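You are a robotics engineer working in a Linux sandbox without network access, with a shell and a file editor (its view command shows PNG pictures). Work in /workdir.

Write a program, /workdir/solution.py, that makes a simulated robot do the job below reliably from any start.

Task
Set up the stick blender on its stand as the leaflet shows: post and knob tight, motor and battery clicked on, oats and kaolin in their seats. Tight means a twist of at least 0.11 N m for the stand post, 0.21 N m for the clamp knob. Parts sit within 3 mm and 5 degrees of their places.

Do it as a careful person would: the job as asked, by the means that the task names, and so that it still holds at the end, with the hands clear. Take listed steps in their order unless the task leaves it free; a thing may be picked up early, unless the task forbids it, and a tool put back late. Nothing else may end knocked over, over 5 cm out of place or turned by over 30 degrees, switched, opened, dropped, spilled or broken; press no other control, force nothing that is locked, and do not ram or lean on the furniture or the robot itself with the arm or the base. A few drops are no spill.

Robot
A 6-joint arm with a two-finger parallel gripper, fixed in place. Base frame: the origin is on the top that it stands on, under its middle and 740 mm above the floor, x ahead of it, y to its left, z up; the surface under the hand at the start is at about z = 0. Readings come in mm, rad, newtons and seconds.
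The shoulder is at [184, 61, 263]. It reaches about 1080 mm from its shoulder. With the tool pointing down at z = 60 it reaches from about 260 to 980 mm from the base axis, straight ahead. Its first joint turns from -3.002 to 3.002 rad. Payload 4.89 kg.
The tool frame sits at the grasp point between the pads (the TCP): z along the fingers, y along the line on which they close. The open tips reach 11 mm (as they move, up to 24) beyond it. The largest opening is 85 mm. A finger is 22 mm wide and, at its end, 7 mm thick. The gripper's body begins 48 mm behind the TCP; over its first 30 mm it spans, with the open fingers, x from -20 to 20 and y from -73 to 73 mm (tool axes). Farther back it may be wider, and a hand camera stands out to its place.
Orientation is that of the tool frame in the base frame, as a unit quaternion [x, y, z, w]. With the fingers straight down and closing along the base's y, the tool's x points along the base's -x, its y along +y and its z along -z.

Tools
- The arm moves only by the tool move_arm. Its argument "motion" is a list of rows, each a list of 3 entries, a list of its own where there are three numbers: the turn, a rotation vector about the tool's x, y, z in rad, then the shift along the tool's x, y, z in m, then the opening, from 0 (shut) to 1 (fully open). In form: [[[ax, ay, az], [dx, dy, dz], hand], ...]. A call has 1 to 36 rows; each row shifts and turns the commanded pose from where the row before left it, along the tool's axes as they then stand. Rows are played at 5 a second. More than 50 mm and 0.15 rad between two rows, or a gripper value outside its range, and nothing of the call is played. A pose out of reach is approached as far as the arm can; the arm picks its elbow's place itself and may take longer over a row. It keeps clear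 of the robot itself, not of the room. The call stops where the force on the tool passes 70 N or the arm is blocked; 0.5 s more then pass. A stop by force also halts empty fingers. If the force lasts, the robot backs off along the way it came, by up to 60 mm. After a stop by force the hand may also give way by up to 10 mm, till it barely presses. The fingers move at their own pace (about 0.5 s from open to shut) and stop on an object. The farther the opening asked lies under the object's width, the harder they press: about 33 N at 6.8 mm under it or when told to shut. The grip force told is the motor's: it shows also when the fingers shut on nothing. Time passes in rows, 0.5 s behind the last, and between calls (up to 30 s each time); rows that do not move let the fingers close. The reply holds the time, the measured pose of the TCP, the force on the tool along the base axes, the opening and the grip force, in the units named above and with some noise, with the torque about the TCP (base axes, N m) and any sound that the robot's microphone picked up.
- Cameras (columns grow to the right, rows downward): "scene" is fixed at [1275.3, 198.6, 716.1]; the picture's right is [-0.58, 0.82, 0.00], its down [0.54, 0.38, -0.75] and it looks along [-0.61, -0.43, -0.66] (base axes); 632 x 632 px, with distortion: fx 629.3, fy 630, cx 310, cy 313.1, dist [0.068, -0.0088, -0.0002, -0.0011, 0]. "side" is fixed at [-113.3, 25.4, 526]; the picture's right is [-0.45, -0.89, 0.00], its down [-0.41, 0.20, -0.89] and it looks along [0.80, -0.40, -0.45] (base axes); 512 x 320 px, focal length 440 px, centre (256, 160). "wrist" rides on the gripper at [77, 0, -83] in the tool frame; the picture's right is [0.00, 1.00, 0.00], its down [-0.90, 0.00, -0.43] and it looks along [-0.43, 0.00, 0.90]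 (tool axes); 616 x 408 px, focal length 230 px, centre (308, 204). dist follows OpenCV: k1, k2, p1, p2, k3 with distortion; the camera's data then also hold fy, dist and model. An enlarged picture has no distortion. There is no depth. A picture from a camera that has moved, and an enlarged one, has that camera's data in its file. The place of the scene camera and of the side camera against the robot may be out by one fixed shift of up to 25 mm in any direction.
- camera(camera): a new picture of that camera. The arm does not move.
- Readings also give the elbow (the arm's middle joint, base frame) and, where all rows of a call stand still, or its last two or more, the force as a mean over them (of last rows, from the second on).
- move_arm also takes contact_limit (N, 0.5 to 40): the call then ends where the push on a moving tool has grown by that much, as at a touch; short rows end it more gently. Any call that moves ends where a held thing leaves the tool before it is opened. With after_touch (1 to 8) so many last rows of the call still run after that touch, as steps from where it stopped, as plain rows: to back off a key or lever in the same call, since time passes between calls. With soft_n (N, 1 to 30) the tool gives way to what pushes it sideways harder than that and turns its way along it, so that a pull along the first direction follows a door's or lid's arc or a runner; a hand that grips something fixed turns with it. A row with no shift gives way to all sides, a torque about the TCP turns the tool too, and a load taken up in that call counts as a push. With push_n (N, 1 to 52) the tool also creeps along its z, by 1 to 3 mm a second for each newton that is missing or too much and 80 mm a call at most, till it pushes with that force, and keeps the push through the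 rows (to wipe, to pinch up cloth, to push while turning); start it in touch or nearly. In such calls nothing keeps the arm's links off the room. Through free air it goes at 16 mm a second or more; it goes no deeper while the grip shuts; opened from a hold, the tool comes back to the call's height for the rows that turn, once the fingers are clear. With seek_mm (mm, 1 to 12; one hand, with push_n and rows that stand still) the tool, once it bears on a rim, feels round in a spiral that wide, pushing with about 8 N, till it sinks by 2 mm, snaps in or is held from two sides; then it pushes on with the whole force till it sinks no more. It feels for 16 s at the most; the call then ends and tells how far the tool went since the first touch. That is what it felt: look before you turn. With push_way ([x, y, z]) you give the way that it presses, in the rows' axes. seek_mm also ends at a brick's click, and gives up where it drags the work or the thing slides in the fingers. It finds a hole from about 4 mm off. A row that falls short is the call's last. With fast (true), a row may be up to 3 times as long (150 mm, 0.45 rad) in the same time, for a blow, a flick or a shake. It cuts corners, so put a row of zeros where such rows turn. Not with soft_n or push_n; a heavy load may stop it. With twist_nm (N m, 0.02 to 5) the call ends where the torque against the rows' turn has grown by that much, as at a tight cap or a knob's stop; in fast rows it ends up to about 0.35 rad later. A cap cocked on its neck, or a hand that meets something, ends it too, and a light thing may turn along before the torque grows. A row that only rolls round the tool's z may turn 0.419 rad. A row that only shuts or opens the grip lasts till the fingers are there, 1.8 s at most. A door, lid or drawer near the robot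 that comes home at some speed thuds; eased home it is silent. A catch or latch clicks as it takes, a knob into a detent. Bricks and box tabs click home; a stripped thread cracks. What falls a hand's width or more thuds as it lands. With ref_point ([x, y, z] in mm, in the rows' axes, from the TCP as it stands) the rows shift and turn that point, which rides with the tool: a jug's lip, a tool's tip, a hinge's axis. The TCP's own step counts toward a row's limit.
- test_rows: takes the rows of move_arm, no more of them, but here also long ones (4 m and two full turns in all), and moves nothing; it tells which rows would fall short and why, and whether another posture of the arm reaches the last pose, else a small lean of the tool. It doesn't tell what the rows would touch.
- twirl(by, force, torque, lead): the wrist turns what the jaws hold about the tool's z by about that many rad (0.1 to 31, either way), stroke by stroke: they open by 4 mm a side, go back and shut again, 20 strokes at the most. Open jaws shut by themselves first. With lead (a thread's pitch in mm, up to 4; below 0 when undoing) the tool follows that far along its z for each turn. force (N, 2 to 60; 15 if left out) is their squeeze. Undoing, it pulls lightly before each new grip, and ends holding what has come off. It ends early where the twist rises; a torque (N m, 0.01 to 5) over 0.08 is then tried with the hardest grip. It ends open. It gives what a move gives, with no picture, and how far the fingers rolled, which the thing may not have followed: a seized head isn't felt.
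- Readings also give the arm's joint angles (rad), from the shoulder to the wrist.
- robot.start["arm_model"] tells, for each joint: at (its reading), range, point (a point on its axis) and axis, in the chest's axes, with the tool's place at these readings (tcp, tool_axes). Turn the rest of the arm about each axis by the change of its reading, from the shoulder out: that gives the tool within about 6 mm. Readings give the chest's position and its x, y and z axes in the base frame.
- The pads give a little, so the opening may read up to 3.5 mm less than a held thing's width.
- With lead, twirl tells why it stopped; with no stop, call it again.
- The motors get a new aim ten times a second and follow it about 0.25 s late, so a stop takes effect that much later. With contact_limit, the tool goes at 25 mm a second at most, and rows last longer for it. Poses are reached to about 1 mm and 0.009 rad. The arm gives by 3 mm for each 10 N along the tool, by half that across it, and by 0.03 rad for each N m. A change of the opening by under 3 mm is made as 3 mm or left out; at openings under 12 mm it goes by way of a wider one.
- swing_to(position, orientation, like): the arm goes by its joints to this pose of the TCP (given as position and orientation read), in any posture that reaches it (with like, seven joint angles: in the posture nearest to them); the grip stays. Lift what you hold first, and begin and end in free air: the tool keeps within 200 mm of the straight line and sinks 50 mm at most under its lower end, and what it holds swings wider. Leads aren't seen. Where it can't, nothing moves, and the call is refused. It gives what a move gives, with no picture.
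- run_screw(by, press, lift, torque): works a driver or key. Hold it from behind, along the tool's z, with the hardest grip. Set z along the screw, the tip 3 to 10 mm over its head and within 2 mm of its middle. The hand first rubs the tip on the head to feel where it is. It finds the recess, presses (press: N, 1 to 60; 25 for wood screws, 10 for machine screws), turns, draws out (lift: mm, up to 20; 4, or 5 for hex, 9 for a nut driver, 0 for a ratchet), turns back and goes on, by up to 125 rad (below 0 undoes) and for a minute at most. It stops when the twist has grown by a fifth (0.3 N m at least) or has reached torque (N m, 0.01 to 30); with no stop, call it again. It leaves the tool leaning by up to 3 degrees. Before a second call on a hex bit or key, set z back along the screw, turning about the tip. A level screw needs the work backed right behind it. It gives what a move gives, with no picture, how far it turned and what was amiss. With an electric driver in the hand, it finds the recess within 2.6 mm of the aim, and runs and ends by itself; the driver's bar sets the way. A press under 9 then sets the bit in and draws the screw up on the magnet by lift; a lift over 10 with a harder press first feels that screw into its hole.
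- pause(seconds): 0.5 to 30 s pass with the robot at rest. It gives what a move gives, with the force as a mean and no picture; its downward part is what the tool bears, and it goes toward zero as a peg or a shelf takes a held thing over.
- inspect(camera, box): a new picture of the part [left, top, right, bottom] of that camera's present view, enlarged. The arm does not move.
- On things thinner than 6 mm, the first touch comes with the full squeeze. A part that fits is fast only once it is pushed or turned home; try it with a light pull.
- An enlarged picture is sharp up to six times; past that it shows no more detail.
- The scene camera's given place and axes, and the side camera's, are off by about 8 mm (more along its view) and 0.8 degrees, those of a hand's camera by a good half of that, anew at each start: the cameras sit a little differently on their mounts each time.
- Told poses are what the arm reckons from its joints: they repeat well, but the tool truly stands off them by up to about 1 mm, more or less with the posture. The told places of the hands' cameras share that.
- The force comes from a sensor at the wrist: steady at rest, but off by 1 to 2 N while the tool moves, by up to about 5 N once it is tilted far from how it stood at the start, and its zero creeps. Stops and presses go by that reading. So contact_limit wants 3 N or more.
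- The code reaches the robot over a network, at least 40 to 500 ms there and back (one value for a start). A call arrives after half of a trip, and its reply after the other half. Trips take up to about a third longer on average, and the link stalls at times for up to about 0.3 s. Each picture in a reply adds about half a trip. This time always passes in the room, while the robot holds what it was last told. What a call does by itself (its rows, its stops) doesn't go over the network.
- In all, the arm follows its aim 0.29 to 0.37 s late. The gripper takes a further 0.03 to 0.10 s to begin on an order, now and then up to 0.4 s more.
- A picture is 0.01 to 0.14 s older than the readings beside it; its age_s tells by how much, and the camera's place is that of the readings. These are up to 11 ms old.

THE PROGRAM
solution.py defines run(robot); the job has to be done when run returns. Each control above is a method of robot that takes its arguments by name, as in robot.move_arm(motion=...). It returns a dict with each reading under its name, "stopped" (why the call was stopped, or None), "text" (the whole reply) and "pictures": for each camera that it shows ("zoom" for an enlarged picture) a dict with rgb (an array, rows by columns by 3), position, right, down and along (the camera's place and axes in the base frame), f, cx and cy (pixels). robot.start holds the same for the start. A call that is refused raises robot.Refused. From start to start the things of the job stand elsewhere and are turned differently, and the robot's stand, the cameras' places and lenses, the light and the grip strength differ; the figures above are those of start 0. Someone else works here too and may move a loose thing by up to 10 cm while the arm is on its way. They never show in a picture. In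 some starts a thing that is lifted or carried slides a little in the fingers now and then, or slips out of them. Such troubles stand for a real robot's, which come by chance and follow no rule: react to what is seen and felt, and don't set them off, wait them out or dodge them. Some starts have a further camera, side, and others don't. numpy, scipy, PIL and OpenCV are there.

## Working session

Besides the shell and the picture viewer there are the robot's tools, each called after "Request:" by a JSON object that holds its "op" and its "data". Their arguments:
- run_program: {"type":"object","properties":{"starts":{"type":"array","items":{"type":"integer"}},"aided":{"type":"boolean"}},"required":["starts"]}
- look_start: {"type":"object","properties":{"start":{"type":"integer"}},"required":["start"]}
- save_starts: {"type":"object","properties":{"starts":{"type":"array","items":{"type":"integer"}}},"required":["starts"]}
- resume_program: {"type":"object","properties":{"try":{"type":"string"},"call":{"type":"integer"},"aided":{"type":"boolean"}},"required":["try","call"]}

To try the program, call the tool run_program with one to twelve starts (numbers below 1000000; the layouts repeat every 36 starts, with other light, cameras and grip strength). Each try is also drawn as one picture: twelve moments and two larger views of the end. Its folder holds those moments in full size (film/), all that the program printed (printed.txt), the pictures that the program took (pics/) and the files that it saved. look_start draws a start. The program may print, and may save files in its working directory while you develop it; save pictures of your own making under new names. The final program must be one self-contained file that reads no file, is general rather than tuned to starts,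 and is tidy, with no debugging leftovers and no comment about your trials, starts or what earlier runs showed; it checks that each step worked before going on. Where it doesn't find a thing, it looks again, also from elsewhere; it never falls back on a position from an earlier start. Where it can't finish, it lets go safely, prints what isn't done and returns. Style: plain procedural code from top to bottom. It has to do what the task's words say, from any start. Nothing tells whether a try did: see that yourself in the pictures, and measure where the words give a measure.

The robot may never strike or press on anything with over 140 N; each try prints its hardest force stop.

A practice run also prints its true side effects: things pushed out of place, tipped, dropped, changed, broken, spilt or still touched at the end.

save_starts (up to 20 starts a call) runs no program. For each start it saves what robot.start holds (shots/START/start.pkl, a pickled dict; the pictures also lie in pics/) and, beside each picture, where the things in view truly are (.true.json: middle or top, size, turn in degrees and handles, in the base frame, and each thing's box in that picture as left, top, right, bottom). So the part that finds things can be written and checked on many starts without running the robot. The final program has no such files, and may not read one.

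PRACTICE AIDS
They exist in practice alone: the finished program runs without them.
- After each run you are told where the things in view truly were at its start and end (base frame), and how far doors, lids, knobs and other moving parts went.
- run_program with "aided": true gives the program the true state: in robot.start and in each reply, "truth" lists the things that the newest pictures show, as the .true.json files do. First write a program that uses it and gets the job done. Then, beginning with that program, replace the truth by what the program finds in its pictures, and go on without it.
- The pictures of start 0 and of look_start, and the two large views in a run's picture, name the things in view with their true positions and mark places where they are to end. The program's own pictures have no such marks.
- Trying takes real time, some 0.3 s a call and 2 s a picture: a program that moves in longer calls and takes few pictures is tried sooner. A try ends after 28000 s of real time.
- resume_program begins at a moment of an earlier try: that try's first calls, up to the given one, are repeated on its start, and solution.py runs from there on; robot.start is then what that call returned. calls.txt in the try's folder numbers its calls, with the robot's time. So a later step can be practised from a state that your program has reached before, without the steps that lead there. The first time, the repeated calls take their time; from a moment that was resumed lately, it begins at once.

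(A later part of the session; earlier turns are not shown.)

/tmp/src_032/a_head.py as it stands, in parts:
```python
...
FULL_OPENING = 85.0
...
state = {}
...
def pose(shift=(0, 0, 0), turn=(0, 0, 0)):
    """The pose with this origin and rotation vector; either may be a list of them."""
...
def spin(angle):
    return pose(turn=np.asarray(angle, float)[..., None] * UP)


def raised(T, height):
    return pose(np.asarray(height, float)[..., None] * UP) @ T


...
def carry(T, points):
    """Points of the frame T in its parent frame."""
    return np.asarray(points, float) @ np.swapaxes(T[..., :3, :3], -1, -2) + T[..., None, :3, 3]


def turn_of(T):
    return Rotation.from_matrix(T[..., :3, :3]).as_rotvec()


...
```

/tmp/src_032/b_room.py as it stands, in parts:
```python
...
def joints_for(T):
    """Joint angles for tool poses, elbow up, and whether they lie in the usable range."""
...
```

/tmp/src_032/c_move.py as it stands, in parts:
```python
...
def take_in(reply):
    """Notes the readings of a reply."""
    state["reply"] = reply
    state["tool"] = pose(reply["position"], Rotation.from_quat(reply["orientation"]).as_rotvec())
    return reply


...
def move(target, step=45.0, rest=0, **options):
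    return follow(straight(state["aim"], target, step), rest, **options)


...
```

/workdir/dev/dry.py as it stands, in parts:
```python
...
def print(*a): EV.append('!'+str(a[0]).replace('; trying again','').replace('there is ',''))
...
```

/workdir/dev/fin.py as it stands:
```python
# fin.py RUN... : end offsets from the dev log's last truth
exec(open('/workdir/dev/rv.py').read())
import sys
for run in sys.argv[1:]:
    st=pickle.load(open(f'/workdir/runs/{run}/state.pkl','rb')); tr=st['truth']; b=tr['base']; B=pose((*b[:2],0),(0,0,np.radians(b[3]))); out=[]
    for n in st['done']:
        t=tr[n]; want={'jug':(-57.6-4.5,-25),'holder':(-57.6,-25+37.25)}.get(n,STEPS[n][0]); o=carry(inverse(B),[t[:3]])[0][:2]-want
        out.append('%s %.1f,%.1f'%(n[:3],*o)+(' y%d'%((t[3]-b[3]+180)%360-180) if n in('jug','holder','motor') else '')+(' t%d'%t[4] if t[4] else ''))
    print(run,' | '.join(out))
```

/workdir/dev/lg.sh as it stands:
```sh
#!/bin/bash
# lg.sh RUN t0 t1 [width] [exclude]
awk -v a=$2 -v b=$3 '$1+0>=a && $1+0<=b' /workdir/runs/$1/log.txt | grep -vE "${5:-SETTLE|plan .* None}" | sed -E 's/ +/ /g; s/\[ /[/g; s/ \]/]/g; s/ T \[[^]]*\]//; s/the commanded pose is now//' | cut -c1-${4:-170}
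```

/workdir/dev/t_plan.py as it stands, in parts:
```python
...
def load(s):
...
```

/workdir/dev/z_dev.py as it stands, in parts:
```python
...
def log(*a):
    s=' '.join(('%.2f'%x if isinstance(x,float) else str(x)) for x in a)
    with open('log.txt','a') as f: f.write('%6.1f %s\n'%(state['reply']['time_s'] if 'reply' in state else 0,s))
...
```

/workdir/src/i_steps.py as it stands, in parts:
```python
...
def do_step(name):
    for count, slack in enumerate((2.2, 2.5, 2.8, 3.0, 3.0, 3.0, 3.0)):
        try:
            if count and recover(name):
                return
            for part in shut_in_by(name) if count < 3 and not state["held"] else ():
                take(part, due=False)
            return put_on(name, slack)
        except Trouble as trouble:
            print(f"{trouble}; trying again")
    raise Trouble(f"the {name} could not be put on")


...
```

```bash
cd /workdir && cat > dev/t_settle.py <<'EOF'
import re,glob,sys,numpy as np
seqs=[]
for f in glob.glob('/workdir/runs/03[0-2]_start*/log.txt')+glob.glob('/workdir/runs/02[89]_start*/log.txt'):
    cur=[]
    for l in open(f):
        m=re.match(r'\s*[\d.]+ move<settle \[([^\]]*)\]',l)
        if m: cur.append(np.array(m.group(1).split(),float)); continue
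        m=re.match(r'\s*[\d.]+ SETTLE left \[([^\]]*)\] \[([^\]]*)\] aim \[([^\]]*)\]',l)
        if m:
            seqs.append((cur,*[np.array(m.group(k).split(),float) for k in(1,2,3)],f)); cur=[]
n=np.array([len(s[0]) for s in seqs]); left=np.array([np.linalg.norm(s[1]) for s in seqs])
print(len(seqs),np.bincount(n))
for k in range(1,5): print(k,np.percentile(left[n==k],[10,50,75,90,97,100]).round(2))
np.set_printoptions(precision=2,suppress=True,linewidth=200)
for s in [s for s in seqs if len(s[0])==4][::22]:
    print(np.diff(s[0],axis=0).tolist().__repr__()[:0],[list(map(float,d.round(1))) for d in np.diff(s[0],axis=0)],'left',s[1],s[2].round(0),'aim',s[3])
EOF
python3 dev/t_settle.py; dev/lg.sh 032_start184 619 629 220 XXXX | grep SETTLE
```

```text
945 [  0  60 104  45 736]
1 [0.15 0.28 0.32 0.35 0.41 0.64]
2 [0.17 0.3  0.34 0.53 0.72 1.27]
3 [0.13 0.28 0.42 0.57 0.8  0.87]
4 [0.42 0.71 0.91 1.09 1.31 1.79]
 [[0.0, 0.0, 0.0], [-0.3, -1.5, 0.1], [0.2, 1.5, 0.1]] left [-0.09  0.5  -0.2 ] [-6.  2. -2.] aim [-0.39 -0.08  0.27]
 [[-0.1, 0.9, 0.5], [0.0, 0.0, -0.3], [0.1, 0.0, 0.0]] left [0.3  0.46 0.25] [ 2. -2.  1.] aim [ 0.05 -1.01 -0.3 ]
 [[0.0, 0.0, 0.0], [1.2, 0.3, 0.1], [0.0, 0.0, 0.0]] left [ 0.06  0.76 -0.09] [ 1.  4. -2.] aim [-0.42  0.46  0.18]
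 [[-0.6, 1.0, 1.1], [0.6, -1.1, -1.0], [0.9, 0.6, 0.9]] left [ 0.75  0.7  -0.43] [ 5.  2. -4.] aim [ 0.14  0.11 -0.68]
 [[0.7, 0.5, -0.1], [-0.4, 0.8, -0.3], [-0.1, 0.0, 0.8]] left [ 0.25  0.05 -0.48] [-2.  0. -2.] aim [ 1.42  0.18 -0.08]
 [[0.0, -0.9, 1.1], [0.0, 0.1, 0.0], [1.1, -1.0, -0.6]] left [-0.85  0.61  0.34] [-0.  4. -1.] aim [-1.73  1.41 -0.34]
 [[-1.6, -0.6, -0.1], [0.1, 0.0, -0.1], [0.8, 0.3, -0.2]] left [-0.08  0.51  0.2 ] [-0.  3. -1.] aim [ 0.28 -0.5   0.3 ]
 [[0.0, 0.0, 0.0], [-0.5, -0.9, -0.2], [1.6, 0.5, 0.3]] left [-0.3   1.01 -0.1 ] [-3.  2.  7.] aim [-0.42  0.56 -0.2 ]
 [[-0.5, -0.9, 0.2], [0.4, 1.0, -1.1], [0.5, -1.5, 0.0]] left [-0.99  0.41  0.  ] [ 2. -0.  2.] aim [-0.95  0.57  0.37]
 [[1.0, 0.1, 1.0], [0.1, 0.3, -1.0], [-1.0, -0.5, 1.0]] left [-0.57  0.06 -0.6 ] [ 5.  5. -2.] aim [-0.25  0.   -0.2 ]
 [[-0.4, -1.3, -0.4], [0.0, 0.1, -1.1], [0.4, 1.3, -0.1]] left [ 1.07 -0.05  0.98] [-2. -7. -8.] aim [-0.64 -0.05  1.34]
 [[1.0, 0.6, -0.1], [-1.7, 0.2, -0.9], [0.9, -0.6, 1.1]] left [-0.1  -0.27 -0.5 ] [-0.  0.  1.] aim [-0.21  0.14  0.1 ]
 [[-1.7, -0.9, 0.0], [1.3, -0.3, 0.9], [-1.4, 0.2, 0.0]] left [ 0.42 -0.71 -0.4 ] [-0.  3.  8.] aim [-1.29 -1.29 -0.6 ]
 [[0.0, 0.0, 0.0], [-1.4, 0.0, 0.2], [0.7, 0.7, -0.1]] left [0.53 0.23 0.1 ] [-4. -2. -2.] aim [ 0.61 -0.82 -0.4 ]
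 [[0.8, -0.9, 0.3], [-0.8, 1.1, -0.1], [-0.6, -0.9, -1.0]] left [ 0.04 -0.86  0.83] [ 6. -6. -1.] aim [-0.2  -0.38  0.42]
 [[0.2, -1.2, 0.0], [-0.1, 0.2, -1.3], [0.0, -0.2, 1.2]] left [-0.13 -0.36 -0.21] [-3.  3.  1.] aim [-0.04 -0.27 -0.33]
 [[0.0, 0.0, -0.1], [0.1, -0.1, -0.9], [0.0, 0.0, 0.0]] left [ 0.4  -0.09  0.35] [-3. -0. -8.] aim [-0.    0.75  0.44]
 [[-0.9, -0.2, 1.0], [1.4, -0.9, -1.2], [-0.4, 1.2, 1.0]] left [-0.16  0.51 -0.27] [ 0.  0. -1.] aim [-0.31  0.2  -0.6 ]
 [[0.6, -1.0, -1.1], [-0.1, 0.3, 1.0], [0.0, 0.0, 0.0]] left [-0.15  0.12 -0.42] [-1. -2. -1.] aim [-0.1  -0.41  0.36]
 [[-0.2, 0.0, 1.3], [0.0, 0.0, 0.0], [0.4, -0.5, -0.5]] left [-0.5   0.12 -0.13] [-0.  4.  1.] aim [-0.56 -0.36 -0.47]
 [[0.0, 0.0, 0.0], [-0.5, -1.0, 0.7], [0.2, 1.1, 0.2]] left [ 0.08  0.4  -0.5 ] [ 3. -4.  2.] aim [-0.24  0.16 -0.5 ]
 [[0.1, 0.2, 0.6], [0.0, 0.0, 0.0], [-1.0, -0.4, -0.1]] left [ 0.45 -0.48  0.2 ] [-2.  1.  3.] aim [ 0.65 -0.87 -0.9 ]
 [[0.3, -2.0, 0.0], [0.0, 0.0, 0.0], [-0.5, 1.0, 0.0]] left [ 0.2   0.69 -0.01] [-6.  2.  4.] aim [ 0.47 -0.96  0.21]
 [[0.5, -0.9, 1.0], [0.0, 0.0, 0.0], [-1.6, 0.7, -0.9]] left [ 0.7  -0.91  0.6 ] [-4. -2.  2.] aim [ 0.17 -1.12 -0.1 ]
 [[1.9, -1.5, -0.4], [-0.1, -0.1, 0.0], [0.0, 0.1, 0.0]] left [ 0.01 -0.06 -0.35] [ 3. -0.  5.] aim [-1.84  0.41  2.13]
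 [[-0.6, -0.4, -0.3], [0.3, -1.0, -0.4], [-0.5, 1.0, 0.1]] left [ 0.23 -0.18 -0.13] [-0.  2.  3.] aim [-0.22 -0.93  1.02]
 [[0.0, 0.0, 0.0], [-0.8, -0.8, -0.8], [0.2, 1.2, 1.0]] left [ 0.03  0.22 -0.56] [-2. -0. 10.] aim [ 0.77  0.51 -0.54]
 [[-0.6, 0.7, 0.2], [0.0, 0.2, -1.4], [0.7, -0.7, 1.0]] left [-0.5  -0.24  0.  ] [ 1. -4. -5.] aim [-0.21  0.13 -0.4 ]
 [[-2.1, 2.2, -0.3], [0.2, 0.1, 1.1], [0.5, -0.9, -1.2]] left [-0.85  0.14  0.61] [ 4.  0. -6.] aim [ 1.94 -0.75 -0.23]
 [[2.5, 1.1, -1.6], [-0.9, -0.4, -0.5], [0.1, -0.3, 0.6]] left [-0.1  -0.59 -0.14] [-4. -1. -1.] aim [-0.92  1.52  1.02]
 [[0.4, -0.6, 0.8], [0.0, 0.0, 0.0], [-0.4, 0.5, -1.3]] left [0.22 0.06 0.7 ] [-4. -3. -5.] aim [ 0.54 -0.23  1.  ]
 [[-0.1, -1.3, 0.8], [-0.2, 0.1, -1.1], [0.0, 0.0, 0.0]] left [-0.12 -0.21  0.4 ] [-6.  1.  1.] aim [-0.35 -0.35  0.2 ]
 [[0.9, -0.7, -1.1], [-0.9, 0.7, 0.9], [0.1, -0.9, -0.7]] left [-0.26 -0.54  0.38] [-2. -2. -4.] aim [-0.37 -0.03  0.37]
 [[-0.4, -1.5, -0.2], [-1.0, -0.4, 1.1], [1.0, 0.7, -0.1]] left [-0.18  0.33 -0.48] [ 1.  4. -2.] aim [-0.36 -0.95 -0.26]
 626.5 SETTLE left [0.56 1.68 0.27] [4.39 -0.35 -4.04] aim [0.2 1.5 0.39] [-0. -0. 0.]
```

```bash
cd /workdir && python3 dev/fin.py $(for s in 189 190 191 192 193 194 195 196 197; do echo 032_start$s; done); grep -H "TIGHT" runs/032_start19[57]/log.txt | cut -c1-150
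```

```text
032_start189 pos 0.7,0.1 | jug 0.2,-0.7 y0 | sha 1.6,-1.2 | lid 1.6,-2.2 | hol 1.3,-0.3 y1 | kno 0.7,0.1 | mot 1.6,-1.2 y-2 | bat 1.6,-1.2 | oat 0.0,-0.7 | kao -0.2,-0.6
032_start190 pos 0.5,0.0 | jug -0.1,-0.2 y0 | sha 1.4,0.0 | lid 0.5,-1.0 | hol 1.1,-0.2 y0 | kno 0.5,0.0 | mot 1.4,0.0 y-1 | bat 1.4,0.0 | oat -0.3,-1.2 | kao 0.8,-0.2
032_start191 pos -0.4,-0.9 | jug 0.2,-0.9 y1 | sha -0.3,-1.0 | lid -0.3,-1.0 | hol -0.1,-1.2 y0 | kno -0.4,-0.9 | mot -0.3,-1.0 y0 | bat -0.3,-1.0 | oat 0.2,0.2 | kao 0.1,0.1
032_start192 pos 0.5,0.0 | jug -0.5,0.9 y0 | sha 0.0,1.0 | lid -1.0,1.0 | hol 0.4,0.8 y0 | kno 0.5,0.0 | mot 0.0,1.0 y0 | bat 0.0,1.0 | oat 0.0,0.4 | kao -0.4,1.3
032_start193 pos 0.2,0.9 | jug -0.5,-0.9 y0 | sha -0.1,0.3 | lid 0.1,-0.7 | hol 0.9,0.4 y-1 | kno 0.2,0.9 | mot -0.1,0.3 y1 | bat -0.1,0.3 | oat -0.3,-0.7 | kao 0.7,-0.1
032_start194 pos 0.7,0.7 | jug -0.4,-0.2 y0 | sha 0.2,0.2 | lid -0.5,-1.0 | hol 0.9,0.6 y0 | kno 0.7,0.7 | mot 0.2,0.2 y0 | bat 0.2,0.2 | oat 0.2,0.9 | kao -0.2,-0.1
032_start195 pos 0.7,0.4 | jug 0.2,1.3 y-1 | sha 0.6,0.5 | lid 2.0,0.5 | hol -0.2,0.1 y-1 | kno 0.7,0.4 | mot 0.6,0.5 y-3 | bat 0.6,0.5 | oat 0.8,-0.8 | kao 0.8,-0.8
032_start196 pos 0.3,-0.9 | jug -0.3,-0.4 y0 | sha 0.2,-0.1 | lid 0.2,-0.1 | hol 0.7,-1.2 y0 | kno 0.3,-0.9 | mot 0.2,-0.1 y1 | bat 0.2,-0.1 | oat 1.1,-0.4 | kao 0.5,-1.3
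032_start197 pos 0.5,0.0 | jug -1.5,-1.1 y0 | sha 0.0,-0.0 | lid 0.0,1.0 | hol 0.4,-0.2 y0 | kno 0.5,0.0 | mot 0.0,-0.0 y0 | bat 0.0,-0.0 | oat 0.1,-0.6 | kao 0.6,-0.7
runs/032_start195/log.txt: 420.6 TIGHT post True truth [ 321. -636.  104.   32.    0.] [ 144. -488.    7. -139.    0.]
runs/032_start195/log.txt:1065.3 TIGHT knob False truth [ 321. -636.  104.   32.    0.] [ 287. -602.  171. -135.    0.]
runs/032_start195/log.txt:1100.1 TIGHT knob False truth [ 321. -636.  104.   32.    0.] [ 287. -602.  171. -135.    0.]
runs/032_start195/log.txt:1121.6 TIGHT knob True truth [ 321. -636.  104.   32.    0.] [ 287. -602.  171. -135.    0.]
runs/032_start197/log.txt: 417.1 TIGHT post True truth [ 585. -394.  104.  -17.    0.] [ 600. -124.    7. -112.    0.]
runs/032_start197/log.txt:1019.2 TIGHT knob False truth [ 585. -394.  104.  -17.    0.] [ 633. -395.  171.   89.    0.]
runs/032_start197/log.txt:1052.4 TIGHT knob True truth [ 585. -394.  104.  -17.    0.] [ 633. -395.  171.   89.    0.]
```

```bash
cd /workdir && cat dev/build.sh && cat > dev/y_noise.py <<'EOF'

def run(robot):
    import pickle
    state.clear()
    state.update(robot=robot, poses={}, done=[], fastened=set(), fixtures=[], leaflets=[], clutter=[], held=None, unknown=True,
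                 seat=np.zeros(6), told_shift=np.zeros(6), opening=FULL_OPENING)
    take_in(robot.start)
    state["aim"] = state["tool"]
    rng=np.random.default_rng(int(abs(robot.start['position'][0])*10))
    out=[]; start=state['tool']; b=np.arctan2(start[1,3],start[0,3])
    for k in range(8):
        r=rng.uniform(480,800); a=b+rng.uniform(-0.25,0.25)
        T=pose((r*np.cos(a),r*np.sin(a),345))@pose(turn=turn_of(start))@spin(rng.uniform(-0.6,0.6))
        if not joints_for(raised(T,60))[1]: continue
        move(raised(T,60),rest=2); move(raised(T,10),4.0,contact_limit=4)
        seq=[]
        move(raised(T,10),rest=2); seq.append((state['aim'],state['tool'],state['reply']['joint angles']))
        for j in range(7):
            move(raised(state['aim'],-2),1.0,rest=2*(k%2),contact_limit=4); seq.append((state['aim'],state['tool'],state['reply']['joint angles']))
        for j in range(5):
            move(pose(rng.normal(0,0.6,3))@state['aim'],rest=2); seq.append((state['aim'],state['tool'],state['reply']['joint angles']))
        out.append(seq)
    pickle.dump(out,open('noise.pkl','wb'))
EOF
dev/build.sh y_noise.py
```

```text
#!/bin/bash
cd /workdir; cat src/*.py "${@/#/dev/}" > solution.py; python3 -m py_compile solution.py
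```

Request:
{"op": "run_program", "data": {"starts": [0,1,2], "aided": true}}

```text
start 0: the program ran to its end; ended at 218 s after 120 calls; force stops 0; side effects: none; picture: runs/033_start0/film.png
truly, at the start (base frame, mm): blender stand base middle [708.0, -347.0, 15.0], turned -176.0 degrees; blending jug middle [942.0, -369.0, 60.0], turned 103.0 degrees; stand blender shaft middle [866.0, -158.0, 90.0], turned 146.0 degrees; splash lid middle [479.0, -415.0, 17.0], turned 180.0 degrees; holder arm middle [630.0, -75.0, 7.0], turned -70.0 degrees; oats dose jar middle [374.0, -543.0, 28.0], turned 74.0 degrees; kaolin dose jar middle [314.0, -317.0, 28.0], turned 174.0 degrees; stand post middle [481.0, -297.0, 16.0], turned 18.0 degrees; clamp knob middle [742.0, -171.0, 11.0], turned -163.0 degrees; blender motor middle [1025.0, -155.0, 23.0], turned 136.0 degrees; battery pack middle [390.0, -265.0, 22.0], turned -178.0 degrees; letter n block middle [255.0, -248.0, 12.0], turned -90.0 degrees; letter l block middle [200.0, -248.0, 12.0], turned 0.0 degrees; letter a block middle [255.0, -183.0, 12.0], turned 180.0 degrees; lock wedge middle [145.0, -293.0, 11.0], turned 180.0 degrees; letter t block middle [200.0, -183.0, 12.0], turned 180.0 degrees
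truly, at the end (base frame, mm): blender stand base middle [708.0, -347.0, 15.0], turned -176.0 degrees; blending jug middle [942.0, -369.0, 60.0], turned 103.0 degrees; stand blender shaft middle [866.0, -158.0, 90.0], turned 146.0 degrees; splash lid middle [479.0, -415.0, 17.0], turned 180.0 degrees; holder arm middle [630.0, -75.0, 7.0], turned -70.0 degrees; oats dose jar middle [374.0, -543.0, 28.0], turned 74.0 degrees; kaolin dose jar middle [314.0, -317.0, 28.0], turned 174.0 degrees; stand post middle [481.0, -297.0, 16.0], turned 18.0 degrees; clamp knob middle [742.0, -171.0, 11.0], turned -163.0 degrees; blender motor middle [1025.0, -155.0, 23.0], turned 136.0 degrees; battery pack middle [390.0, -265.0, 22.0], turned -178.0 degrees; blender stand leaflet middle [663.0, -598.0, 133.0], turned 180.0 degrees; soap stamp leaflet middle [85.0, -517.0, 133.0], turned 180.0 degrees

start 1: the program ran to its end; ended at 211 s after 120 calls; force stops 0; side effects: none; picture: runs/033_start1/film.png
truly, at the start (base frame, mm): blender stand base middle [805.0, -249.0, 15.0], turned 95.0 degrees; blending jug middle [1025.0, -381.0, 60.0], turned -83.0 degrees; stand blender shaft middle [950.0, -218.0, 90.0], turned 180.0 degrees; splash lid middle [551.0, -420.0, 17.0], turned 175.0 degrees; holder arm middle [617.0, -92.0, 7.0], turned -93.0 degrees; oats dose jar middle [466.0, -188.0, 28.0], turned -130.0 degrees; kaolin dose jar middle [367.0, -296.0, 28.0], turned 111.0 degrees; stand post middle [522.0, -310.0, 13.0], turned -30.0 degrees; clamp knob middle [360.0, -170.0, 11.0], turned 138.0 degrees; blender motor middle [961.0, -147.0, 23.0], turned 168.0 degrees; battery pack middle [647.0, -304.0, 22.0], turned -13.0 degrees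; letter a block middle [305.0, -183.0, 12.0], turned 180.0 degrees; letter t block middle [250.0, -183.0, 12.0], turned 180.0 degrees; letter n block middle [305.0, -248.0, 12.0], turned -90.0 degrees; letter l block middle [250.0, -248.0, 12.0], turned 0.0 degrees; lock wedge middle [195.0, -293.0, 11.0], turned 180.0 degrees
truly, at the end (base frame, mm): blender stand base middle [805.0, -249.0, 15.0], turned 95.0 degrees; blending jug middle [1025.0, -381.0, 60.0], turned -83.0 degrees; stand blender shaft middle [950.0, -218.0, 90.0], turned 180.0 degrees; splash lid middle [551.0, -420.0, 17.0], turned 175.0 degrees; holder arm middle [617.0, -92.0, 7.0], turned -93.0 degrees; oats dose jar middle [466.0, -188.0, 28.0], turned -130.0 degrees; kaolin dose jar middle [367.0, -296.0, 28.0], turned 111.0 degrees; stand post middle [522.0, -310.0, 13.0], turned -30.0 degrees; clamp knob middle [360.0, -170.0, 11.0], turned 138.0 degrees; blender motor middle [961.0, -147.0, 23.0], turned 168.0 degrees; battery pack middle [647.0, -304.0, 22.0], turned -13.0 degrees

start 2: the program ran to its end; ended at 204 s after 120 calls; force stops 0; side effects: none; picture: runs/033_start2/film.png
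truly, at the start (base frame, mm): blender stand base middle [600.0, -336.0, 15.0], turned 177.0 degrees; blending jug middle [850.0, -335.0, 60.0], turned 168.0 degrees; stand blender shaft middle [686.0, -104.0, 90.0], turned 143.0 degrees; splash lid middle [377.0, -411.0, 17.0], turned 178.0 degrees; holder arm middle [348.0, -221.0, 7.0], turned 95.0 degrees; oats dose jar middle [164.0, -363.0, 28.0], turned 73.0 degrees; kaolin dose jar middle [536.0, -78.0, 28.0], turned 101.0 degrees; stand post middle [374.0, -144.0, 13.0], turned 154.0 degrees; clamp knob middle [565.0, -184.0, 11.0], turned -49.0 degrees; blender motor middle [922.0, -86.0, 23.0], turned 30.0 degrees; battery pack middle [379.0, -302.0, 22.0], turned 59.0 degrees; letter n block middle [155.0, -248.0, 12.0], turned -90.0 degrees; letter a block middle [155.0, -183.0, 12.0], turned 180.0 degrees; letter l block middle [100.0, -248.0, 12.0], turned 0.0 degrees; letter t block middle [100.0, -183.0, 12.0], turned 180.0 degrees; lock wedge middle [45.0, -293.0, 11.0], turned 180.0 degrees
truly, at the end (base frame, mm): blender stand base middle [600.0, -336.0, 15.0], turned 177.0 degrees; blending jug middle [850.0, -335.0, 60.0], turned 168.0 degrees; stand blender shaft middle [686.0, -104.0, 90.0], turned 143.0 degrees; splash lid middle [377.0, -411.0, 17.0], turned 178.0 degrees; holder arm middle [348.0, -221.0, 7.0], turned 95.0 degrees; oats dose jar middle [164.0, -363.0, 28.0], turned 73.0 degrees; kaolin dose jar middle [536.0, -78.0, 28.0], turned 101.0 degrees; stand post middle [374.0, -144.0, 13.0], turned 154.0 degrees; clamp knob middle [565.0, -184.0, 11.0], turned -49.0 degrees; blender motor middle [922.0, -86.0, 23.0], turned 30.0 degrees; battery pack middle [379.0,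 -302.0, 22.0], turned 59.0 degrees; blender stand leaflet middle [612.0, -591.0, 133.0], turned 179.0 degrees
```

```bash
cd /workdir && cat > dev/t_noise.py <<'EOF'
import pickle,numpy as np
from scipy.spatial.transform import Rotation as R
np.set_printoptions(precision=2,suppress=True,linewidth=200)
S=[s for k in range(3) for s in pickle.load(open(f'/workdir/runs/033_start{k}/noise.pkl','rb'))]
def err(a,t,p):
    e=(t@np.r_[p,1]-a@np.r_[p,1])[:3]; o=a[:2,3]-(60,0); o/=np.linalg.norm(o)
    return np.array([e[:2]@o,e[1]*o[0]-e[0]*o[1],e[2]])
for p in([0,0,0],[0,0,156]):
    E=np.array([[err(a,t,np.array(p,float)) for a,t,q in s] for s in S])
    print(p,'mean per step\n',E.mean(0).T,'\nstd\n',E.std(0).T)
    for ax in range(2): print('corr with first',np.corrcoef(E[:,:,ax].T)[0])
    if p[2]:
        for e in E[:6]: print(e[:,0],'\n',e[:,1],'\n')
print(np.array([q for a,t,q in S[0]])*1000)
EOF
python3 dev/t_noise.py
```

```text
[0, 0, 0] mean per step
 [[ 0.65  0.65  0.6   0.64  0.64  0.58  0.63  0.64  0.56  0.54  0.63  0.7   0.57]
 [-0.08 -0.06 -0.04 -0.07 -0.03 -0.07 -0.03 -0.03 -0.16 -0.19 -0.19 -0.28 -0.15]
 [ 2.37  2.26  2.19  2.15  2.22  2.11  2.14  2.15  2.28  2.26  2.29  2.12  2.14]] 
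std
 [[0.85 0.89 0.89 0.85 0.86 0.88 0.88 0.9  0.95 0.99 0.99 0.93 0.98]
 [0.4  0.37 0.35 0.34 0.32 0.33 0.36 0.38 0.44 0.38 0.45 0.46 0.45]
 [1.33 1.31 1.35 1.3  1.33 1.32 1.36 1.4  1.4  1.44 1.34 1.46 1.33]]
corr with first [1.   0.98 0.99 0.99 0.99 0.99 0.99 0.99 0.95 0.91 0.93 0.93 0.91]
corr with first [1.   0.92 0.9  0.91 0.93 0.94 0.91 0.89 0.56 0.49 0.68 0.66 0.65]
[0, 0, 156] mean per step
 [[ 0.39  0.41  0.36  0.39  0.4   0.33  0.39  0.38  0.33  0.29  0.37  0.44  0.31]
 [-0.03 -0.02 -0.   -0.04  0.01 -0.02  0.02  0.02 -0.11 -0.14 -0.14 -0.23 -0.1 ]
 [ 2.37  2.26  2.19  2.15  2.22  2.11  2.14  2.15  2.28  2.26  2.29  2.12  2.14]] 
std
 [[0.85 0.91 0.89 0.84 0.87 0.88 0.91 0.92 0.93 1.01 0.99 0.94 0.97]
 [0.55 0.52 0.52 0.54 0.46 0.49 0.54 0.55 0.45 0.43 0.52 0.53 0.56]
 [1.33 1.31 1.35 1.3  1.33 1.33 1.36 1.4  1.4  1.44 1.34 1.46 1.33]]
corr with first [1.   0.98 0.99 0.99 0.99 0.99 0.99 0.99 0.95 0.92 0.93 0.93 0.91]
corr with first [1.   0.96 0.93 0.94 0.96 0.97 0.95 0.94 0.71 0.71 0.8  0.79 0.79]
[ 0.24  0.1  -0.03 -0.09  0.36  0.44  0.27 -0.09  0.11  0.06  0.45  0.38 -0.32] 
 [ 0.64  0.66  0.69  0.78  0.46  0.52  0.77  0.78  0.36  0.45  0.72 -0.02 -0.07] 

[0.53 0.6  0.42 0.78 0.7  0.44 0.6  0.74 0.6  0.68 0.37 0.34 0.39] 
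 [-0.57 -0.64 -0.43 -0.39 -0.45 -0.77 -0.64 -0.66 -0.51 -0.54 -0.58 -0.96 -0.83] 

[-0.32 -0.53 -0.51 -0.6  -0.46 -0.4  -0.45 -0.4  -0.69 -0.71 -0.09 -0.62 -0.58] 
 [ 0.07  0.16  0.3   0.09  0.08  0.    0.22  0.   -0.35 -0.81 -0.9  -0.39  0.52] 

[-0.05 -0.36 -0.13 -0.19 -0.32 -0.36 -0.13 -0.17 -0.23 -0.13  0.42  0.38 -0.2 ] 
 [1.29 1.19 1.23 1.31 0.97 1.19 1.23 1.45 1.1  0.19 1.08 0.9  0.94] 

[-0.02  0.08  0.   -0.1   0.    0.   -0.06  0.08  0.36 -0.55 -0.62 -0.28 -0.17] 
 [-0.47 -0.27 -0.33 -0.52 -0.33 -0.33 -0.24 -0.27  0.18 -0.15 -0.06  0.23  0.14] 

[ 0.35  0.42  0.28  0.42  0.28  0.35  0.42  0.42  0.25  0.22 -0.03  0.94  0.15] 
 [ 0.   -0.21 -0.35 -0.21 -0.21 -0.14 -0.07 -0.07 -0.01  0.3  -0.24  0.37 -0.13] 

[[-794.  318.    0. 1431. 1749. 1569. -845.]
 [-794.  318.    0. 1435. 1752. 1569. -845.]
 [-794.  319.    0. 1440. 1758. 1569. -845.]
 [-794.  319.    0. 1443. 1763. 1569. -845.]
 [-794.  321.    0. 1447. 1768. 1569. -845.]
 [-794.  321.    0. 1452. 1773. 1569. -845.]
 [-794.  323.    0. 1456. 1778. 1569. -845.]
 [-794.  325.    0. 1459. 1784. 1569. -845.]
 [-794.  323.    0. 1457. 1780. 1569. -845.]
 [-794.  323.    0. 1456. 1778. 1569. -845.]
 [-792.  321.    0. 1457. 1778. 1569. -843.]
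 [-792.  328.    0. 1450. 1778. 1569. -843.]
 [-792.  326.    0. 1452. 1777. 1569. -843.]]
```

```bash
cd /workdir && cat > dev/y_noise.py <<'EOF'

def run(robot):
    import pickle
    state.clear()
    state.update(robot=robot, poses={}, done=[], fastened=set(), fixtures=[], leaflets=[], clutter=[], held=None, unknown=True,
                 seat=np.zeros(6), told_shift=np.zeros(6), opening=FULL_OPENING)
    take_in(robot.start)
    state["aim"] = state["tool"]
    rng=np.random.default_rng(int(abs(robot.start['position'][0])*10))
    out=[]; start=state['tool']; b=np.arctan2(start[1,3],start[0,3]); point=(0,0,156.)
    for k in range(24):
        r=rng.uniform(480,800); a=b+rng.uniform(-0.25,0.25)
        T=pose((r*np.cos(a),r*np.sin(a),345))@pose(turn=turn_of(start))@spin(rng.uniform(-0.6,0.6))
        if not joints_for(raised(T,60))[1]: continue
        state['aim']=state['tool']
        move(raised(T,60),rest=2); move(raised(T,10),4.0,contact_limit=4)
        seq=[]; mode=k%3
        move(raised(T,10),rest=2); h=10; seq.append((raised(T,h),state['tool']))
        for j in range(3):
            off=(carry(raised(T,h),[point])-carry(state['tool'],[point]))[0]
            d=(0,2,3)[mode]; h-=d
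            move(pose(off*(1,1,mode==0))@raised(state['aim'],-d),(45,45,1.0)[mode],rest=2); seq.append((raised(T,h),state['tool']))
        move(raised(state['aim'],-6),1.0,contact_limit=4); seq.append((raised(T,h-6),state['tool']))
        out.append((mode,seq))
    pickle.dump(out,open('noise.pkl','wb'))
EOF
dev/build.sh y_noise.py
```

```text
(no output)
```

Request:
{"op": "run_program", "data": {"starts": [0,1,2], "aided": true}}

```text
start 0: the program ran to its end; ended at 366 s after 168 calls; force stops 1, the hardest at 84 N; side effects: none; picture: runs/034_start0/film.png
truly, at the start (base frame, mm): blender stand base middle [708.0, -347.0, 15.0], turned -176.0 degrees; blending jug middle [942.0, -369.0, 60.0], turned 103.0 degrees; stand blender shaft middle [866.0, -158.0, 90.0], turned 146.0 degrees; splash lid middle [479.0, -415.0, 17.0], turned 180.0 degrees; holder arm middle [630.0, -75.0, 7.0], turned -70.0 degrees; oats dose jar middle [374.0, -543.0, 28.0], turned 74.0 degrees; kaolin dose jar middle [314.0, -317.0, 28.0], turned 174.0 degrees; stand post middle [481.0, -297.0, 16.0], turned 18.0 degrees; clamp knob middle [742.0, -171.0, 11.0], turned -163.0 degrees; blender motor middle [1025.0, -155.0, 23.0], turned 136.0 degrees; battery pack middle [390.0, -265.0, 22.0], turned -178.0 degrees; letter n block middle [255.0, -248.0, 12.0], turned -90.0 degrees; letter l block middle [200.0, -248.0, 12.0], turned 0.0 degrees; letter a block middle [255.0, -183.0, 12.0], turned 180.0 degrees; lock wedge middle [145.0, -293.0, 11.0], turned 180.0 degrees; letter t block middle [200.0, -183.0, 12.0], turned 180.0 degrees
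truly, at the end (base frame, mm): blender stand base middle [708.0, -347.0, 15.0], turned -176.0 degrees; blending jug middle [942.0, -369.0, 60.0], turned 103.0 degrees; stand blender shaft middle [866.0, -158.0, 90.0], turned 146.0 degrees; splash lid middle [479.0, -415.0, 17.0], turned 180.0 degrees; holder arm middle [630.0, -75.0, 7.0], turned -70.0 degrees; oats dose jar middle [374.0, -543.0, 28.0], turned 74.0 degrees; kaolin dose jar middle [314.0, -317.0, 28.0], turned 174.0 degrees; stand post middle [481.0, -297.0, 16.0], turned 18.0 degrees; clamp knob middle [742.0, -171.0, 11.0], turned -163.0 degrees; blender motor middle [1025.0, -155.0, 23.0], turned 136.0 degrees; battery pack middle [390.0, -265.0, 22.0], turned -178.0 degrees; blender stand leaflet middle [663.0, -598.0, 133.0], turned 180.0 degrees

start 1: the program ran to its end; ended at 359 s after 168 calls; force stops 0; side effects: none; picture: runs/034_start1/film.png
truly, at the start (base frame, mm): blender stand base middle [805.0, -249.0, 15.0], turned 95.0 degrees; blending jug middle [1025.0, -381.0, 60.0], turned -83.0 degrees; stand blender shaft middle [950.0, -218.0, 90.0], turned 180.0 degrees; splash lid middle [551.0, -420.0, 17.0], turned 175.0 degrees; holder arm middle [617.0, -92.0, 7.0], turned -93.0 degrees; oats dose jar middle [466.0, -188.0, 28.0], turned -130.0 degrees; kaolin dose jar middle [367.0, -296.0, 28.0], turned 111.0 degrees; stand post middle [522.0, -310.0, 13.0], turned -30.0 degrees; clamp knob middle [360.0, -170.0, 11.0], turned 138.0 degrees; blender motor middle [961.0, -147.0, 23.0], turned 168.0 degrees; battery pack middle [647.0, -304.0, 22.0], turned -13.0 degrees; letter a block middle [305.0, -183.0, 12.0], turned 180.0 degrees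; letter t block middle [250.0, -183.0, 12.0], turned 180.0 degrees; letter n block middle [305.0, -248.0, 12.0], turned -90.0 degrees; letter l block middle [250.0, -248.0, 12.0], turned 0.0 degrees; lock wedge middle [195.0, -293.0, 11.0], turned 180.0 degrees
truly, at the end (base frame, mm): blender stand base middle [805.0, -249.0, 15.0], turned 95.0 degrees; blending jug middle [1025.0, -381.0, 60.0], turned -83.0 degrees; stand blender shaft middle [950.0, -218.0, 90.0], turned 180.0 degrees; splash lid middle [551.0, -420.0, 17.0], turned 175.0 degrees; holder arm middle [617.0, -92.0, 7.0], turned -93.0 degrees; oats dose jar middle [466.0, -188.0, 28.0], turned -130.0 degrees; kaolin dose jar middle [367.0, -296.0, 28.0], turned 111.0 degrees; stand post middle [522.0, -310.0, 13.0], turned -30.0 degrees; clamp knob middle [360.0, -170.0, 11.0], turned 138.0 degrees; blender motor middle [961.0, -147.0, 23.0], turned 168.0 degrees; battery pack middle [647.0, -304.0, 22.0], turned -13.0 degrees; letter a block middle [305.0, -183.0, 12.0], turned 180.0 degrees; letter n block middle [305.0, -248.0, 12.0], turned -90.0 degrees; letter t block middle [250.0, -183.0, 12.0], turned 180.0 degrees; letter l block middle [250.0, -248.0, 12.0], turned 0.0 degrees

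start 2: the program ran to its end; ended at 349 s after 168 calls; force stops 0; side effects: none; picture: runs/034_start2/film.png
truly, at the start (base frame, mm): blender stand base middle [600.0, -336.0, 15.0], turned 177.0 degrees; blending jug middle [850.0, -335.0, 60.0], turned 168.0 degrees; stand blender shaft middle [686.0, -104.0, 90.0], turned 143.0 degrees; splash lid middle [377.0, -411.0, 17.0], turned 178.0 degrees; holder arm middle [348.0, -221.0, 7.0], turned 95.0 degrees; oats dose jar middle [164.0, -363.0, 28.0], turned 73.0 degrees; kaolin dose jar middle [536.0, -78.0, 28.0], turned 101.0 degrees; stand post middle [374.0, -144.0, 13.0], turned 154.0 degrees; clamp knob middle [565.0, -184.0, 11.0], turned -49.0 degrees; blender motor middle [922.0, -86.0, 23.0], turned 30.0 degrees; battery pack middle [379.0, -302.0, 22.0], turned 59.0 degrees; letter n block middle [155.0, -248.0, 12.0], turned -90.0 degrees; letter a block middle [155.0, -183.0, 12.0], turned 180.0 degrees; letter l block middle [100.0, -248.0, 12.0], turned 0.0 degrees; letter t block middle [100.0, -183.0, 12.0], turned 180.0 degrees; lock wedge middle [45.0, -293.0, 11.0], turned 180.0 degrees
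truly, at the end (base frame, mm): blender stand base middle [600.0, -336.0, 15.0], turned 177.0 degrees; blending jug middle [850.0, -335.0, 60.0], turned 168.0 degrees; stand blender shaft middle [686.0, -104.0, 90.0], turned 143.0 degrees; splash lid middle [377.0, -411.0, 17.0], turned 178.0 degrees; holder arm middle [348.0, -221.0, 7.0], turned 95.0 degrees; oats dose jar middle [164.0, -363.0, 28.0], turned 73.0 degrees; kaolin dose jar middle [536.0, -78.0, 28.0], turned 101.0 degrees; stand post middle [374.0, -144.0, 13.0], turned 154.0 degrees; clamp knob middle [565.0, -184.0, 11.0], turned -49.0 degrees; blender motor middle [922.0, -86.0, 23.0], turned 30.0 degrees; battery pack middle [379.0, -302.0, 22.0], turned 59.0 degrees; letter n block middle [155.0, -248.0, 12.0], turned -90.0 degrees; blender stand leaflet middle [612.0, -591.0, 133.0], turned 179.0 degrees; letter a block middle [155.0, -183.0, 12.0], turned 180.0 degrees
```

```bash
cd /workdir && cat > dev/t_noise.py <<'EOF'
import pickle,numpy as np
np.set_printoptions(precision=2,suppress=True,linewidth=200)
S=[s for k in range(3) for s in pickle.load(open(f'/workdir/runs/034_start{k}/noise.pkl','rb'))]
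def err(a,t,p):
    e=(t@np.r_[p,1]-a@np.r_[p,1])[:3]; o=a[:2,3]-(60,0); o/=np.linalg.norm(o)
    return np.array([e[:2]@o,e[1]*o[0]-e[0]*o[1],e[2]])
for mode in range(3):
    E=np.array([[err(a,t,np.array([0,0,156.])) for a,t in s] for m,s in S if m==mode])
    print(mode,len(E),'rms per step\n',np.sqrt((E**2).mean(0)).T,'max',np.linalg.norm(E[...,:2],axis=2).max(0))
    print(E[:6,:,1])
EOF
python3 dev/t_noise.py
```

```text
0 24 rms per step
 [[0.41 0.37 0.41 0.36 0.37]
 [0.48 0.4  0.46 0.48 0.55]
 [0.85 0.36 0.38 0.34 0.34]] max [1.41 1.   1.   0.96 1.16]
[[ 0.08  0.08  0.48 -0.22 -0.41]
 [-0.35  0.56 -0.21 -0.35 -0.21]
 [-0.54 -0.76  0.64  0.64  0.01]
 [ 0.06 -0.04 -0.2  -0.22 -0.04]
 [-0.01  0.06  0.05 -0.01  0.06]
 [ 0.24  0.24 -0.81  0.38  0.15]]
1 24 rms per step
 [[0.99 0.72 0.43 0.46 0.81]
 [0.68 0.31 0.31 0.38 0.34]
 [7.35 7.51 7.91 8.21 9.09]] max [4.58 3.21 1.   1.08 3.44]
[[-0.53 -0.39  0.58  0.45 -0.55]
 [-0.39 -0.63  0.37  0.53 -0.03]
 [ 0.36  0.28 -0.18 -0.52 -0.52]
 [ 1.42  0.1   0.41  0.31 -0.72]
 [-0.78  0.21  0.07  0.21  0.35]
 [ 0.97 -0.17 -0.15 -0.07 -0.19]]
2 24 rms per step
 [[0.65 0.39 0.43 0.36 0.42]
 [0.55 0.39 0.38 0.47 0.38]
 [0.99 1.01 0.95 0.92 0.86]] max [1.59 1.2  1.13 1.04 0.98]
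[[-0.73  0.1   0.39  0.1   0.26]
 [ 0.8  -0.4   0.54  0.83  0.51]
 [ 0.68 -0.5  -0.52  0.31  0.23]
 [ 0.01  0.09  0.05  0.12  0.15]
 [ 0.68 -0.32  0.02 -0.12 -0.2 ]
 [ 0.16  0.25 -0.7   0.39  0.24]]
```

```bash
cd /workdir && awk '$1+0>=1020 && $1+0<=1123' runs/032_start195/log.txt | grep -v SETTLE | grep -v "move<settle" | sed -E 's/ +/ /g; s/\[ /[/g; s/ \]/]/g; s/the commanded pose is now//; s/F \[[^]]*\]//' | cut -c1-210
```

```text
1025.4 screw_on<put_on [320.9 -635.7 207.4]  T [-0.15, 0.04, -0.05] w 48.40 fingers rolled: 1.134 | strokes: 2
1026.7 set_opening<screw_on [320.9 -635.7 207.4]  T [-0.13, 0.02, -0.05] w 45.50 
1032.5 screw_on<put_on [320.6 -635.6 207.3]  T [-0.16, 0.03, -0.03] w 45.50 
1040.1 set_opening<tighten [319.8 -634.9 206.2]  T [-0.11, 0.02, -0.04] w 41.50 
1041.5 set_opening<tighten [319.8 -634.9 206.2]  T [-0.12, 0.05, -0.04] w 41.50 
1042.8 set_opening<tighten [319.8 -634.9 206.2]  T [-0.1, 0.02, -0.03] w 41.50 
1044.6 set_opening<tighten [320.1 -635.8 206.5]  T [-0.09, 0.0, -0.03] w 32.80 
1054.4 tighten<h [320.8 -635. 206.1]  T [-0.13, -0.01, -0.08] w 32.80 stopped in row 25: the torque grew by the amount asked; the commanded pose 
1055.9 move<tighten [320.8 -634.9 206.1]  T [-0.11, 0.02, -0.07] w 32.80 
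1057.5 move<tighten [320.9 -634.9 206.1]  T [-0.08, -0.05, -0.01] w 32.80 
1059.1 move<tighten [321. -634.9 206.1]  T [-0.16, 0.03, 0.01] w 32.80 
1060.6 move<tighten [321. -634.9 206.]  T [-0.11, -0.04, 0.01] w 32.80 
1062.2 move<tighten [321.1 -634.9 206.]  T [-0.09, 0.02, 0.0] w 32.80 
1063.7 move<tighten [321.2 -635. 206.]  T [-0.1, 0.08, 0.03] w 32.80 
1065.3 move<tighten [321.2 -635. 206.]  T [-0.08, 0.05, 0.02] w 32.80 
1065.3 TIGHT knob False truth [321. -636. 104. 32. 0.] [287. -602. 171. -135. 0.]
1066.8 set_opening<screw_on [321.3 -635. 206.]  T [-0.07, 0.02, -0.04] w 45.20 
1071.4 screw_on<put_on [320.2 -635.9 207.8]  T [-0.17, 0.08, -0.01] w 45.20 
1079.0 set_opening<tighten [319.6 -635.6 207.]  T [-0.16, -0.04, -0.02] w 41.20 
1080.3 set_opening<tighten [319.6 -635.6 207.]  T [-0.13, -0.06, -0.02] w 41.20 
1081.7 set_opening<tighten [319.6 -635.6 207.]  T [-0.15, -0.03, -0.01] w 41.20 
1083.4 set_opening<tighten [319.7 -635.9 207.3]  T [-0.24, -0.04, -0.03] w 32.80 
1084.5 tighten<h [319.7 -636. 207.3]  T [-0.09, -0.04, -0.12] w 32.80 stopped in row 2: the torque grew by the amount asked; the commanded pose i 
1086.1 move<tighten [319.7 -636. 207.3]  T [-0.09, -0.11, -0.08] w 32.80 
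1087.7 move<tighten [319.7 -636. 207.3]  T [-0.04, 0.04, 0.08] w 32.80 
1089.3 move<tighten [319.7 -635.8 207.3]  T [-0.04, 0.01, 0.15] w 32.80 
1090.8 move<tighten [319.7 -635.8 207.3]  T [-0.23, -0.02, 0.18] w 32.80 
1092.3 move<tighten [319.8 -635.7 207.3]  T [-0.05, 0.05, 0.16] w 32.80 
1093.9 move<tighten [319.8 -635.6 207.3]  T [0.01, 0.0, 0.18] w 32.80 
1095.5 move<tighten [319.9 -635.5 207.3]  T [-0.15, 0.0, 0.18] w 32.80 
1097.0 move<tighten [319.9 -635.5 207.3]  T [-0.08, 0.01, 0.17] w 32.80 
1098.6 move<tighten [319.9 -635.5 207.2]  T [-0.16, -0.03, 0.14] w 32.80 
1100.1 move<tighten [319.7 -635.4 207.2]  T [-0.14, 0.01, 0.3] w 32.80 
1100.1 TIGHT knob False truth [321. -636. 104. 32. 0.] [287. -602. 171. -135. 0.]
1101.7 set_opening<screw_on [319.6 -635.7 207.4]  T [-0.04, -0.02, -0.02] w 45.20 
1103.6 screw_on<put_on [319.7 -635.6 206.6]  T [-0.11, 0.01, -0.01] w 45.20 
1111.2 set_opening<tighten [319.3 -635.5 207.1]  T [-0.13, 0.02, -0.01] w 41.20 
1112.5 set_opening<tighten [319.3 -635.5 207.1]  T [-0.13, 0.0, -0.02] w 41.20 
1113.9 set_opening<tighten [319.3 -635.5 207.1]  T [-0.13, 0.01, -0.02] w 41.20 
1115.7 set_opening<tighten [319.4 -635.8 207.4]  T [-0.11, 0.04, -0.01] w 32.80 
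1116.8 tighten<h [319.5 -635.8 207.4]  T [-0.08, 0.04, -0.27] w 32.50 stopped in row 2: the torque grew by the amount asked; the commanded pose i 
1118.3 move<tighten [319.5 -635.9 207.4]  T [-0.1, 0.01, -0.18] w 32.50 
1119.9 move<tighten [319.5 -635.8 207.4]  T [-0.13, 0.02, 0.27] w 32.50 
1121.6 move<tighten [319.6 -635.8 207.4]  T [-0.11, 0.01, 0.31] w 32.50 
1121.6 TIGHT knob True truth [321. -636. 104. 32. 0.] [287. -602. 171. -135. 0.]
```

```bash
cd /workdir && for f in runs/02[5-9]_start*/log.txt runs/03[0-2]_start*/log.txt; do grep -B2 -H "PRINT.*\(left the fingers\|slipped\)" $f | grep -v "fit \|TRUTH\|^--" | sed -E 's/ +/ /g; s/F \[.*\] w/w/; s/runs.//; s/.log.txt//' | cut -c1-120 | tail -n +1 | grep -B1 PRINT | grep -v "^--" | paste - - | sed -E 's/\t[0-9a-z_]+: [0-9.]+ PRINT/ ->/; s/; trying again//; s/stopped in//; s/the held thing left the tool/LEFT/' ; done | cut -c1-170
```

```text
025_start112- 272.0 move<grasp [659.1 -60.3 176.1] w 13.70  -> the post has left the fingers
025_start112- 532.8 travel<<genexpr> [ 718.1 -293.9 411.2] w 0.00  row 10: LEFT; the c -> the jug has left the fingers
025_start115- 246.6 travel<<genexpr> [ 870.2 -388.3 219.6] w 9.20  row 19: LEFT; the c -> the post has left the fingers
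025_start58- 269.9 travel<<genexpr> [ 812.8 -326.7 372.7] w 10.10  row 15: LEFT; the c -> the post has left the fingers
025_start93- 193.0 travel<<genexpr> [ 674.2 -174.5 268.1] w 10.00  row 5: LEFT; the co -> the post has left the fingers
026_start115-1378.5 travel<<genexpr> [ 745.7 -156.9 231. ] w 34.40  row 5: LEFT; the c	026_start115:1378.5 PRINT the motor has left the fingers
026_start152- 712.5 travel<<genexpr> [ 827.7 -211.4 358.7] w 21.90  row 9: LEFT; the c -> the shaft has left the fingers
026_start152-1041.6 travel<<genexpr> [ 598.5 -161.5 272. ] w 6.00  row 9: LEFT; the co	026_start152:1041.6 PRINT the holder has left the fingers
026_start152-1608.0 travel<<genexpr> [1014.9 -73.2 230.5] w 34.00  row 5: LEFT; the co	026_start152:1608.0 PRINT the motor has left the fingers
026_start152-1795.1 travel<<genexpr> [762.3 -39.6 222.5] w 34.30  row 19: LEFT; the co	026_start152:1795.1 PRINT the motor has left the fingers
026_start155- 633.8 travel<<genexpr> [ 802.8 -240.9 397.1] w 22.40  row 7: LEFT; the c -> the shaft has left the fingers
027_start32: 220.2 PRINT the post slipped in the fingers	027_start32- 993.7 travel<<genexpr> [954.6 -20.2 258.2] w 34.40  row 5: LEFT; the comm
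027_start32: 993.7 PRINT the motor has left the fingers	
028_start112- 577.2 move<lift [ 807.8 -127.6 196. ] w 22.10  row 10: LEFT; the command -> the shaft has left the fingers
028_start74- 199.4 move<lift [ 385.6 -150. 68.5] w 10.00  row 10: LEFT; the commanded  -> the post has left the fingers
028_start74-1261.6 travel<<genexpr> [912.6 -90.9 224.6] w 34.40  row 5: LEFT; the comm	028_start74:1261.6 PRINT the motor has left the fingers
029_start184- 212.2 travel<<genexpr> [673.2 -51.8 164.6] w 10.00  row 33: LEFT; the co -> the post has left the fingers
029_start184- 322.6 travel<<genexpr> [660.1 -61.3 316.8] w 10.00  row 4: LEFT; the com -> the post has left the fingers
030_start182- 212.4 travel<<genexpr> [ 862.6 -258.5 333.8] w 0.00  row 5: LEFT; the co -> the jug has left the fingers
032_start184- 265.8 travel<<genexpr> [ 684.9 -150.6 339.5] w 10.00  row 7: LEFT; the c -> the post has left the fingers
032_start184- 695.2 travel<<genexpr> [ 686.2 -150.1 338.8] w 21.80  row 5: LEFT; the c -> the shaft has left the fingers
032_start190-1141.3 travel<<genexpr> [ 461.1 -138.2 246.9] w 34.30  row 4: LEFT; the c	032_start190:1141.3 PRINT the motor has left the fingers
032_start196-1211.1 move<lift [729.7 -92.6 71.4] w 33.90  row 10: LEFT; the commanded 	032_start196:1211.1 PRINT the battery has left the fingers
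032_start196-1261.0 travel<<genexpr> [729.2 -92.7 214. ] w 33.90  row 5: LEFT; the com	032_start196:1261.0 PRINT the battery has left the fingers
032_start196-1305.0 move<lift [748.5 -93.1 70.8] w 33.90  row 10: LEFT; the commanded 	032_start196:1305.0 PRINT the battery has left the fingers
```

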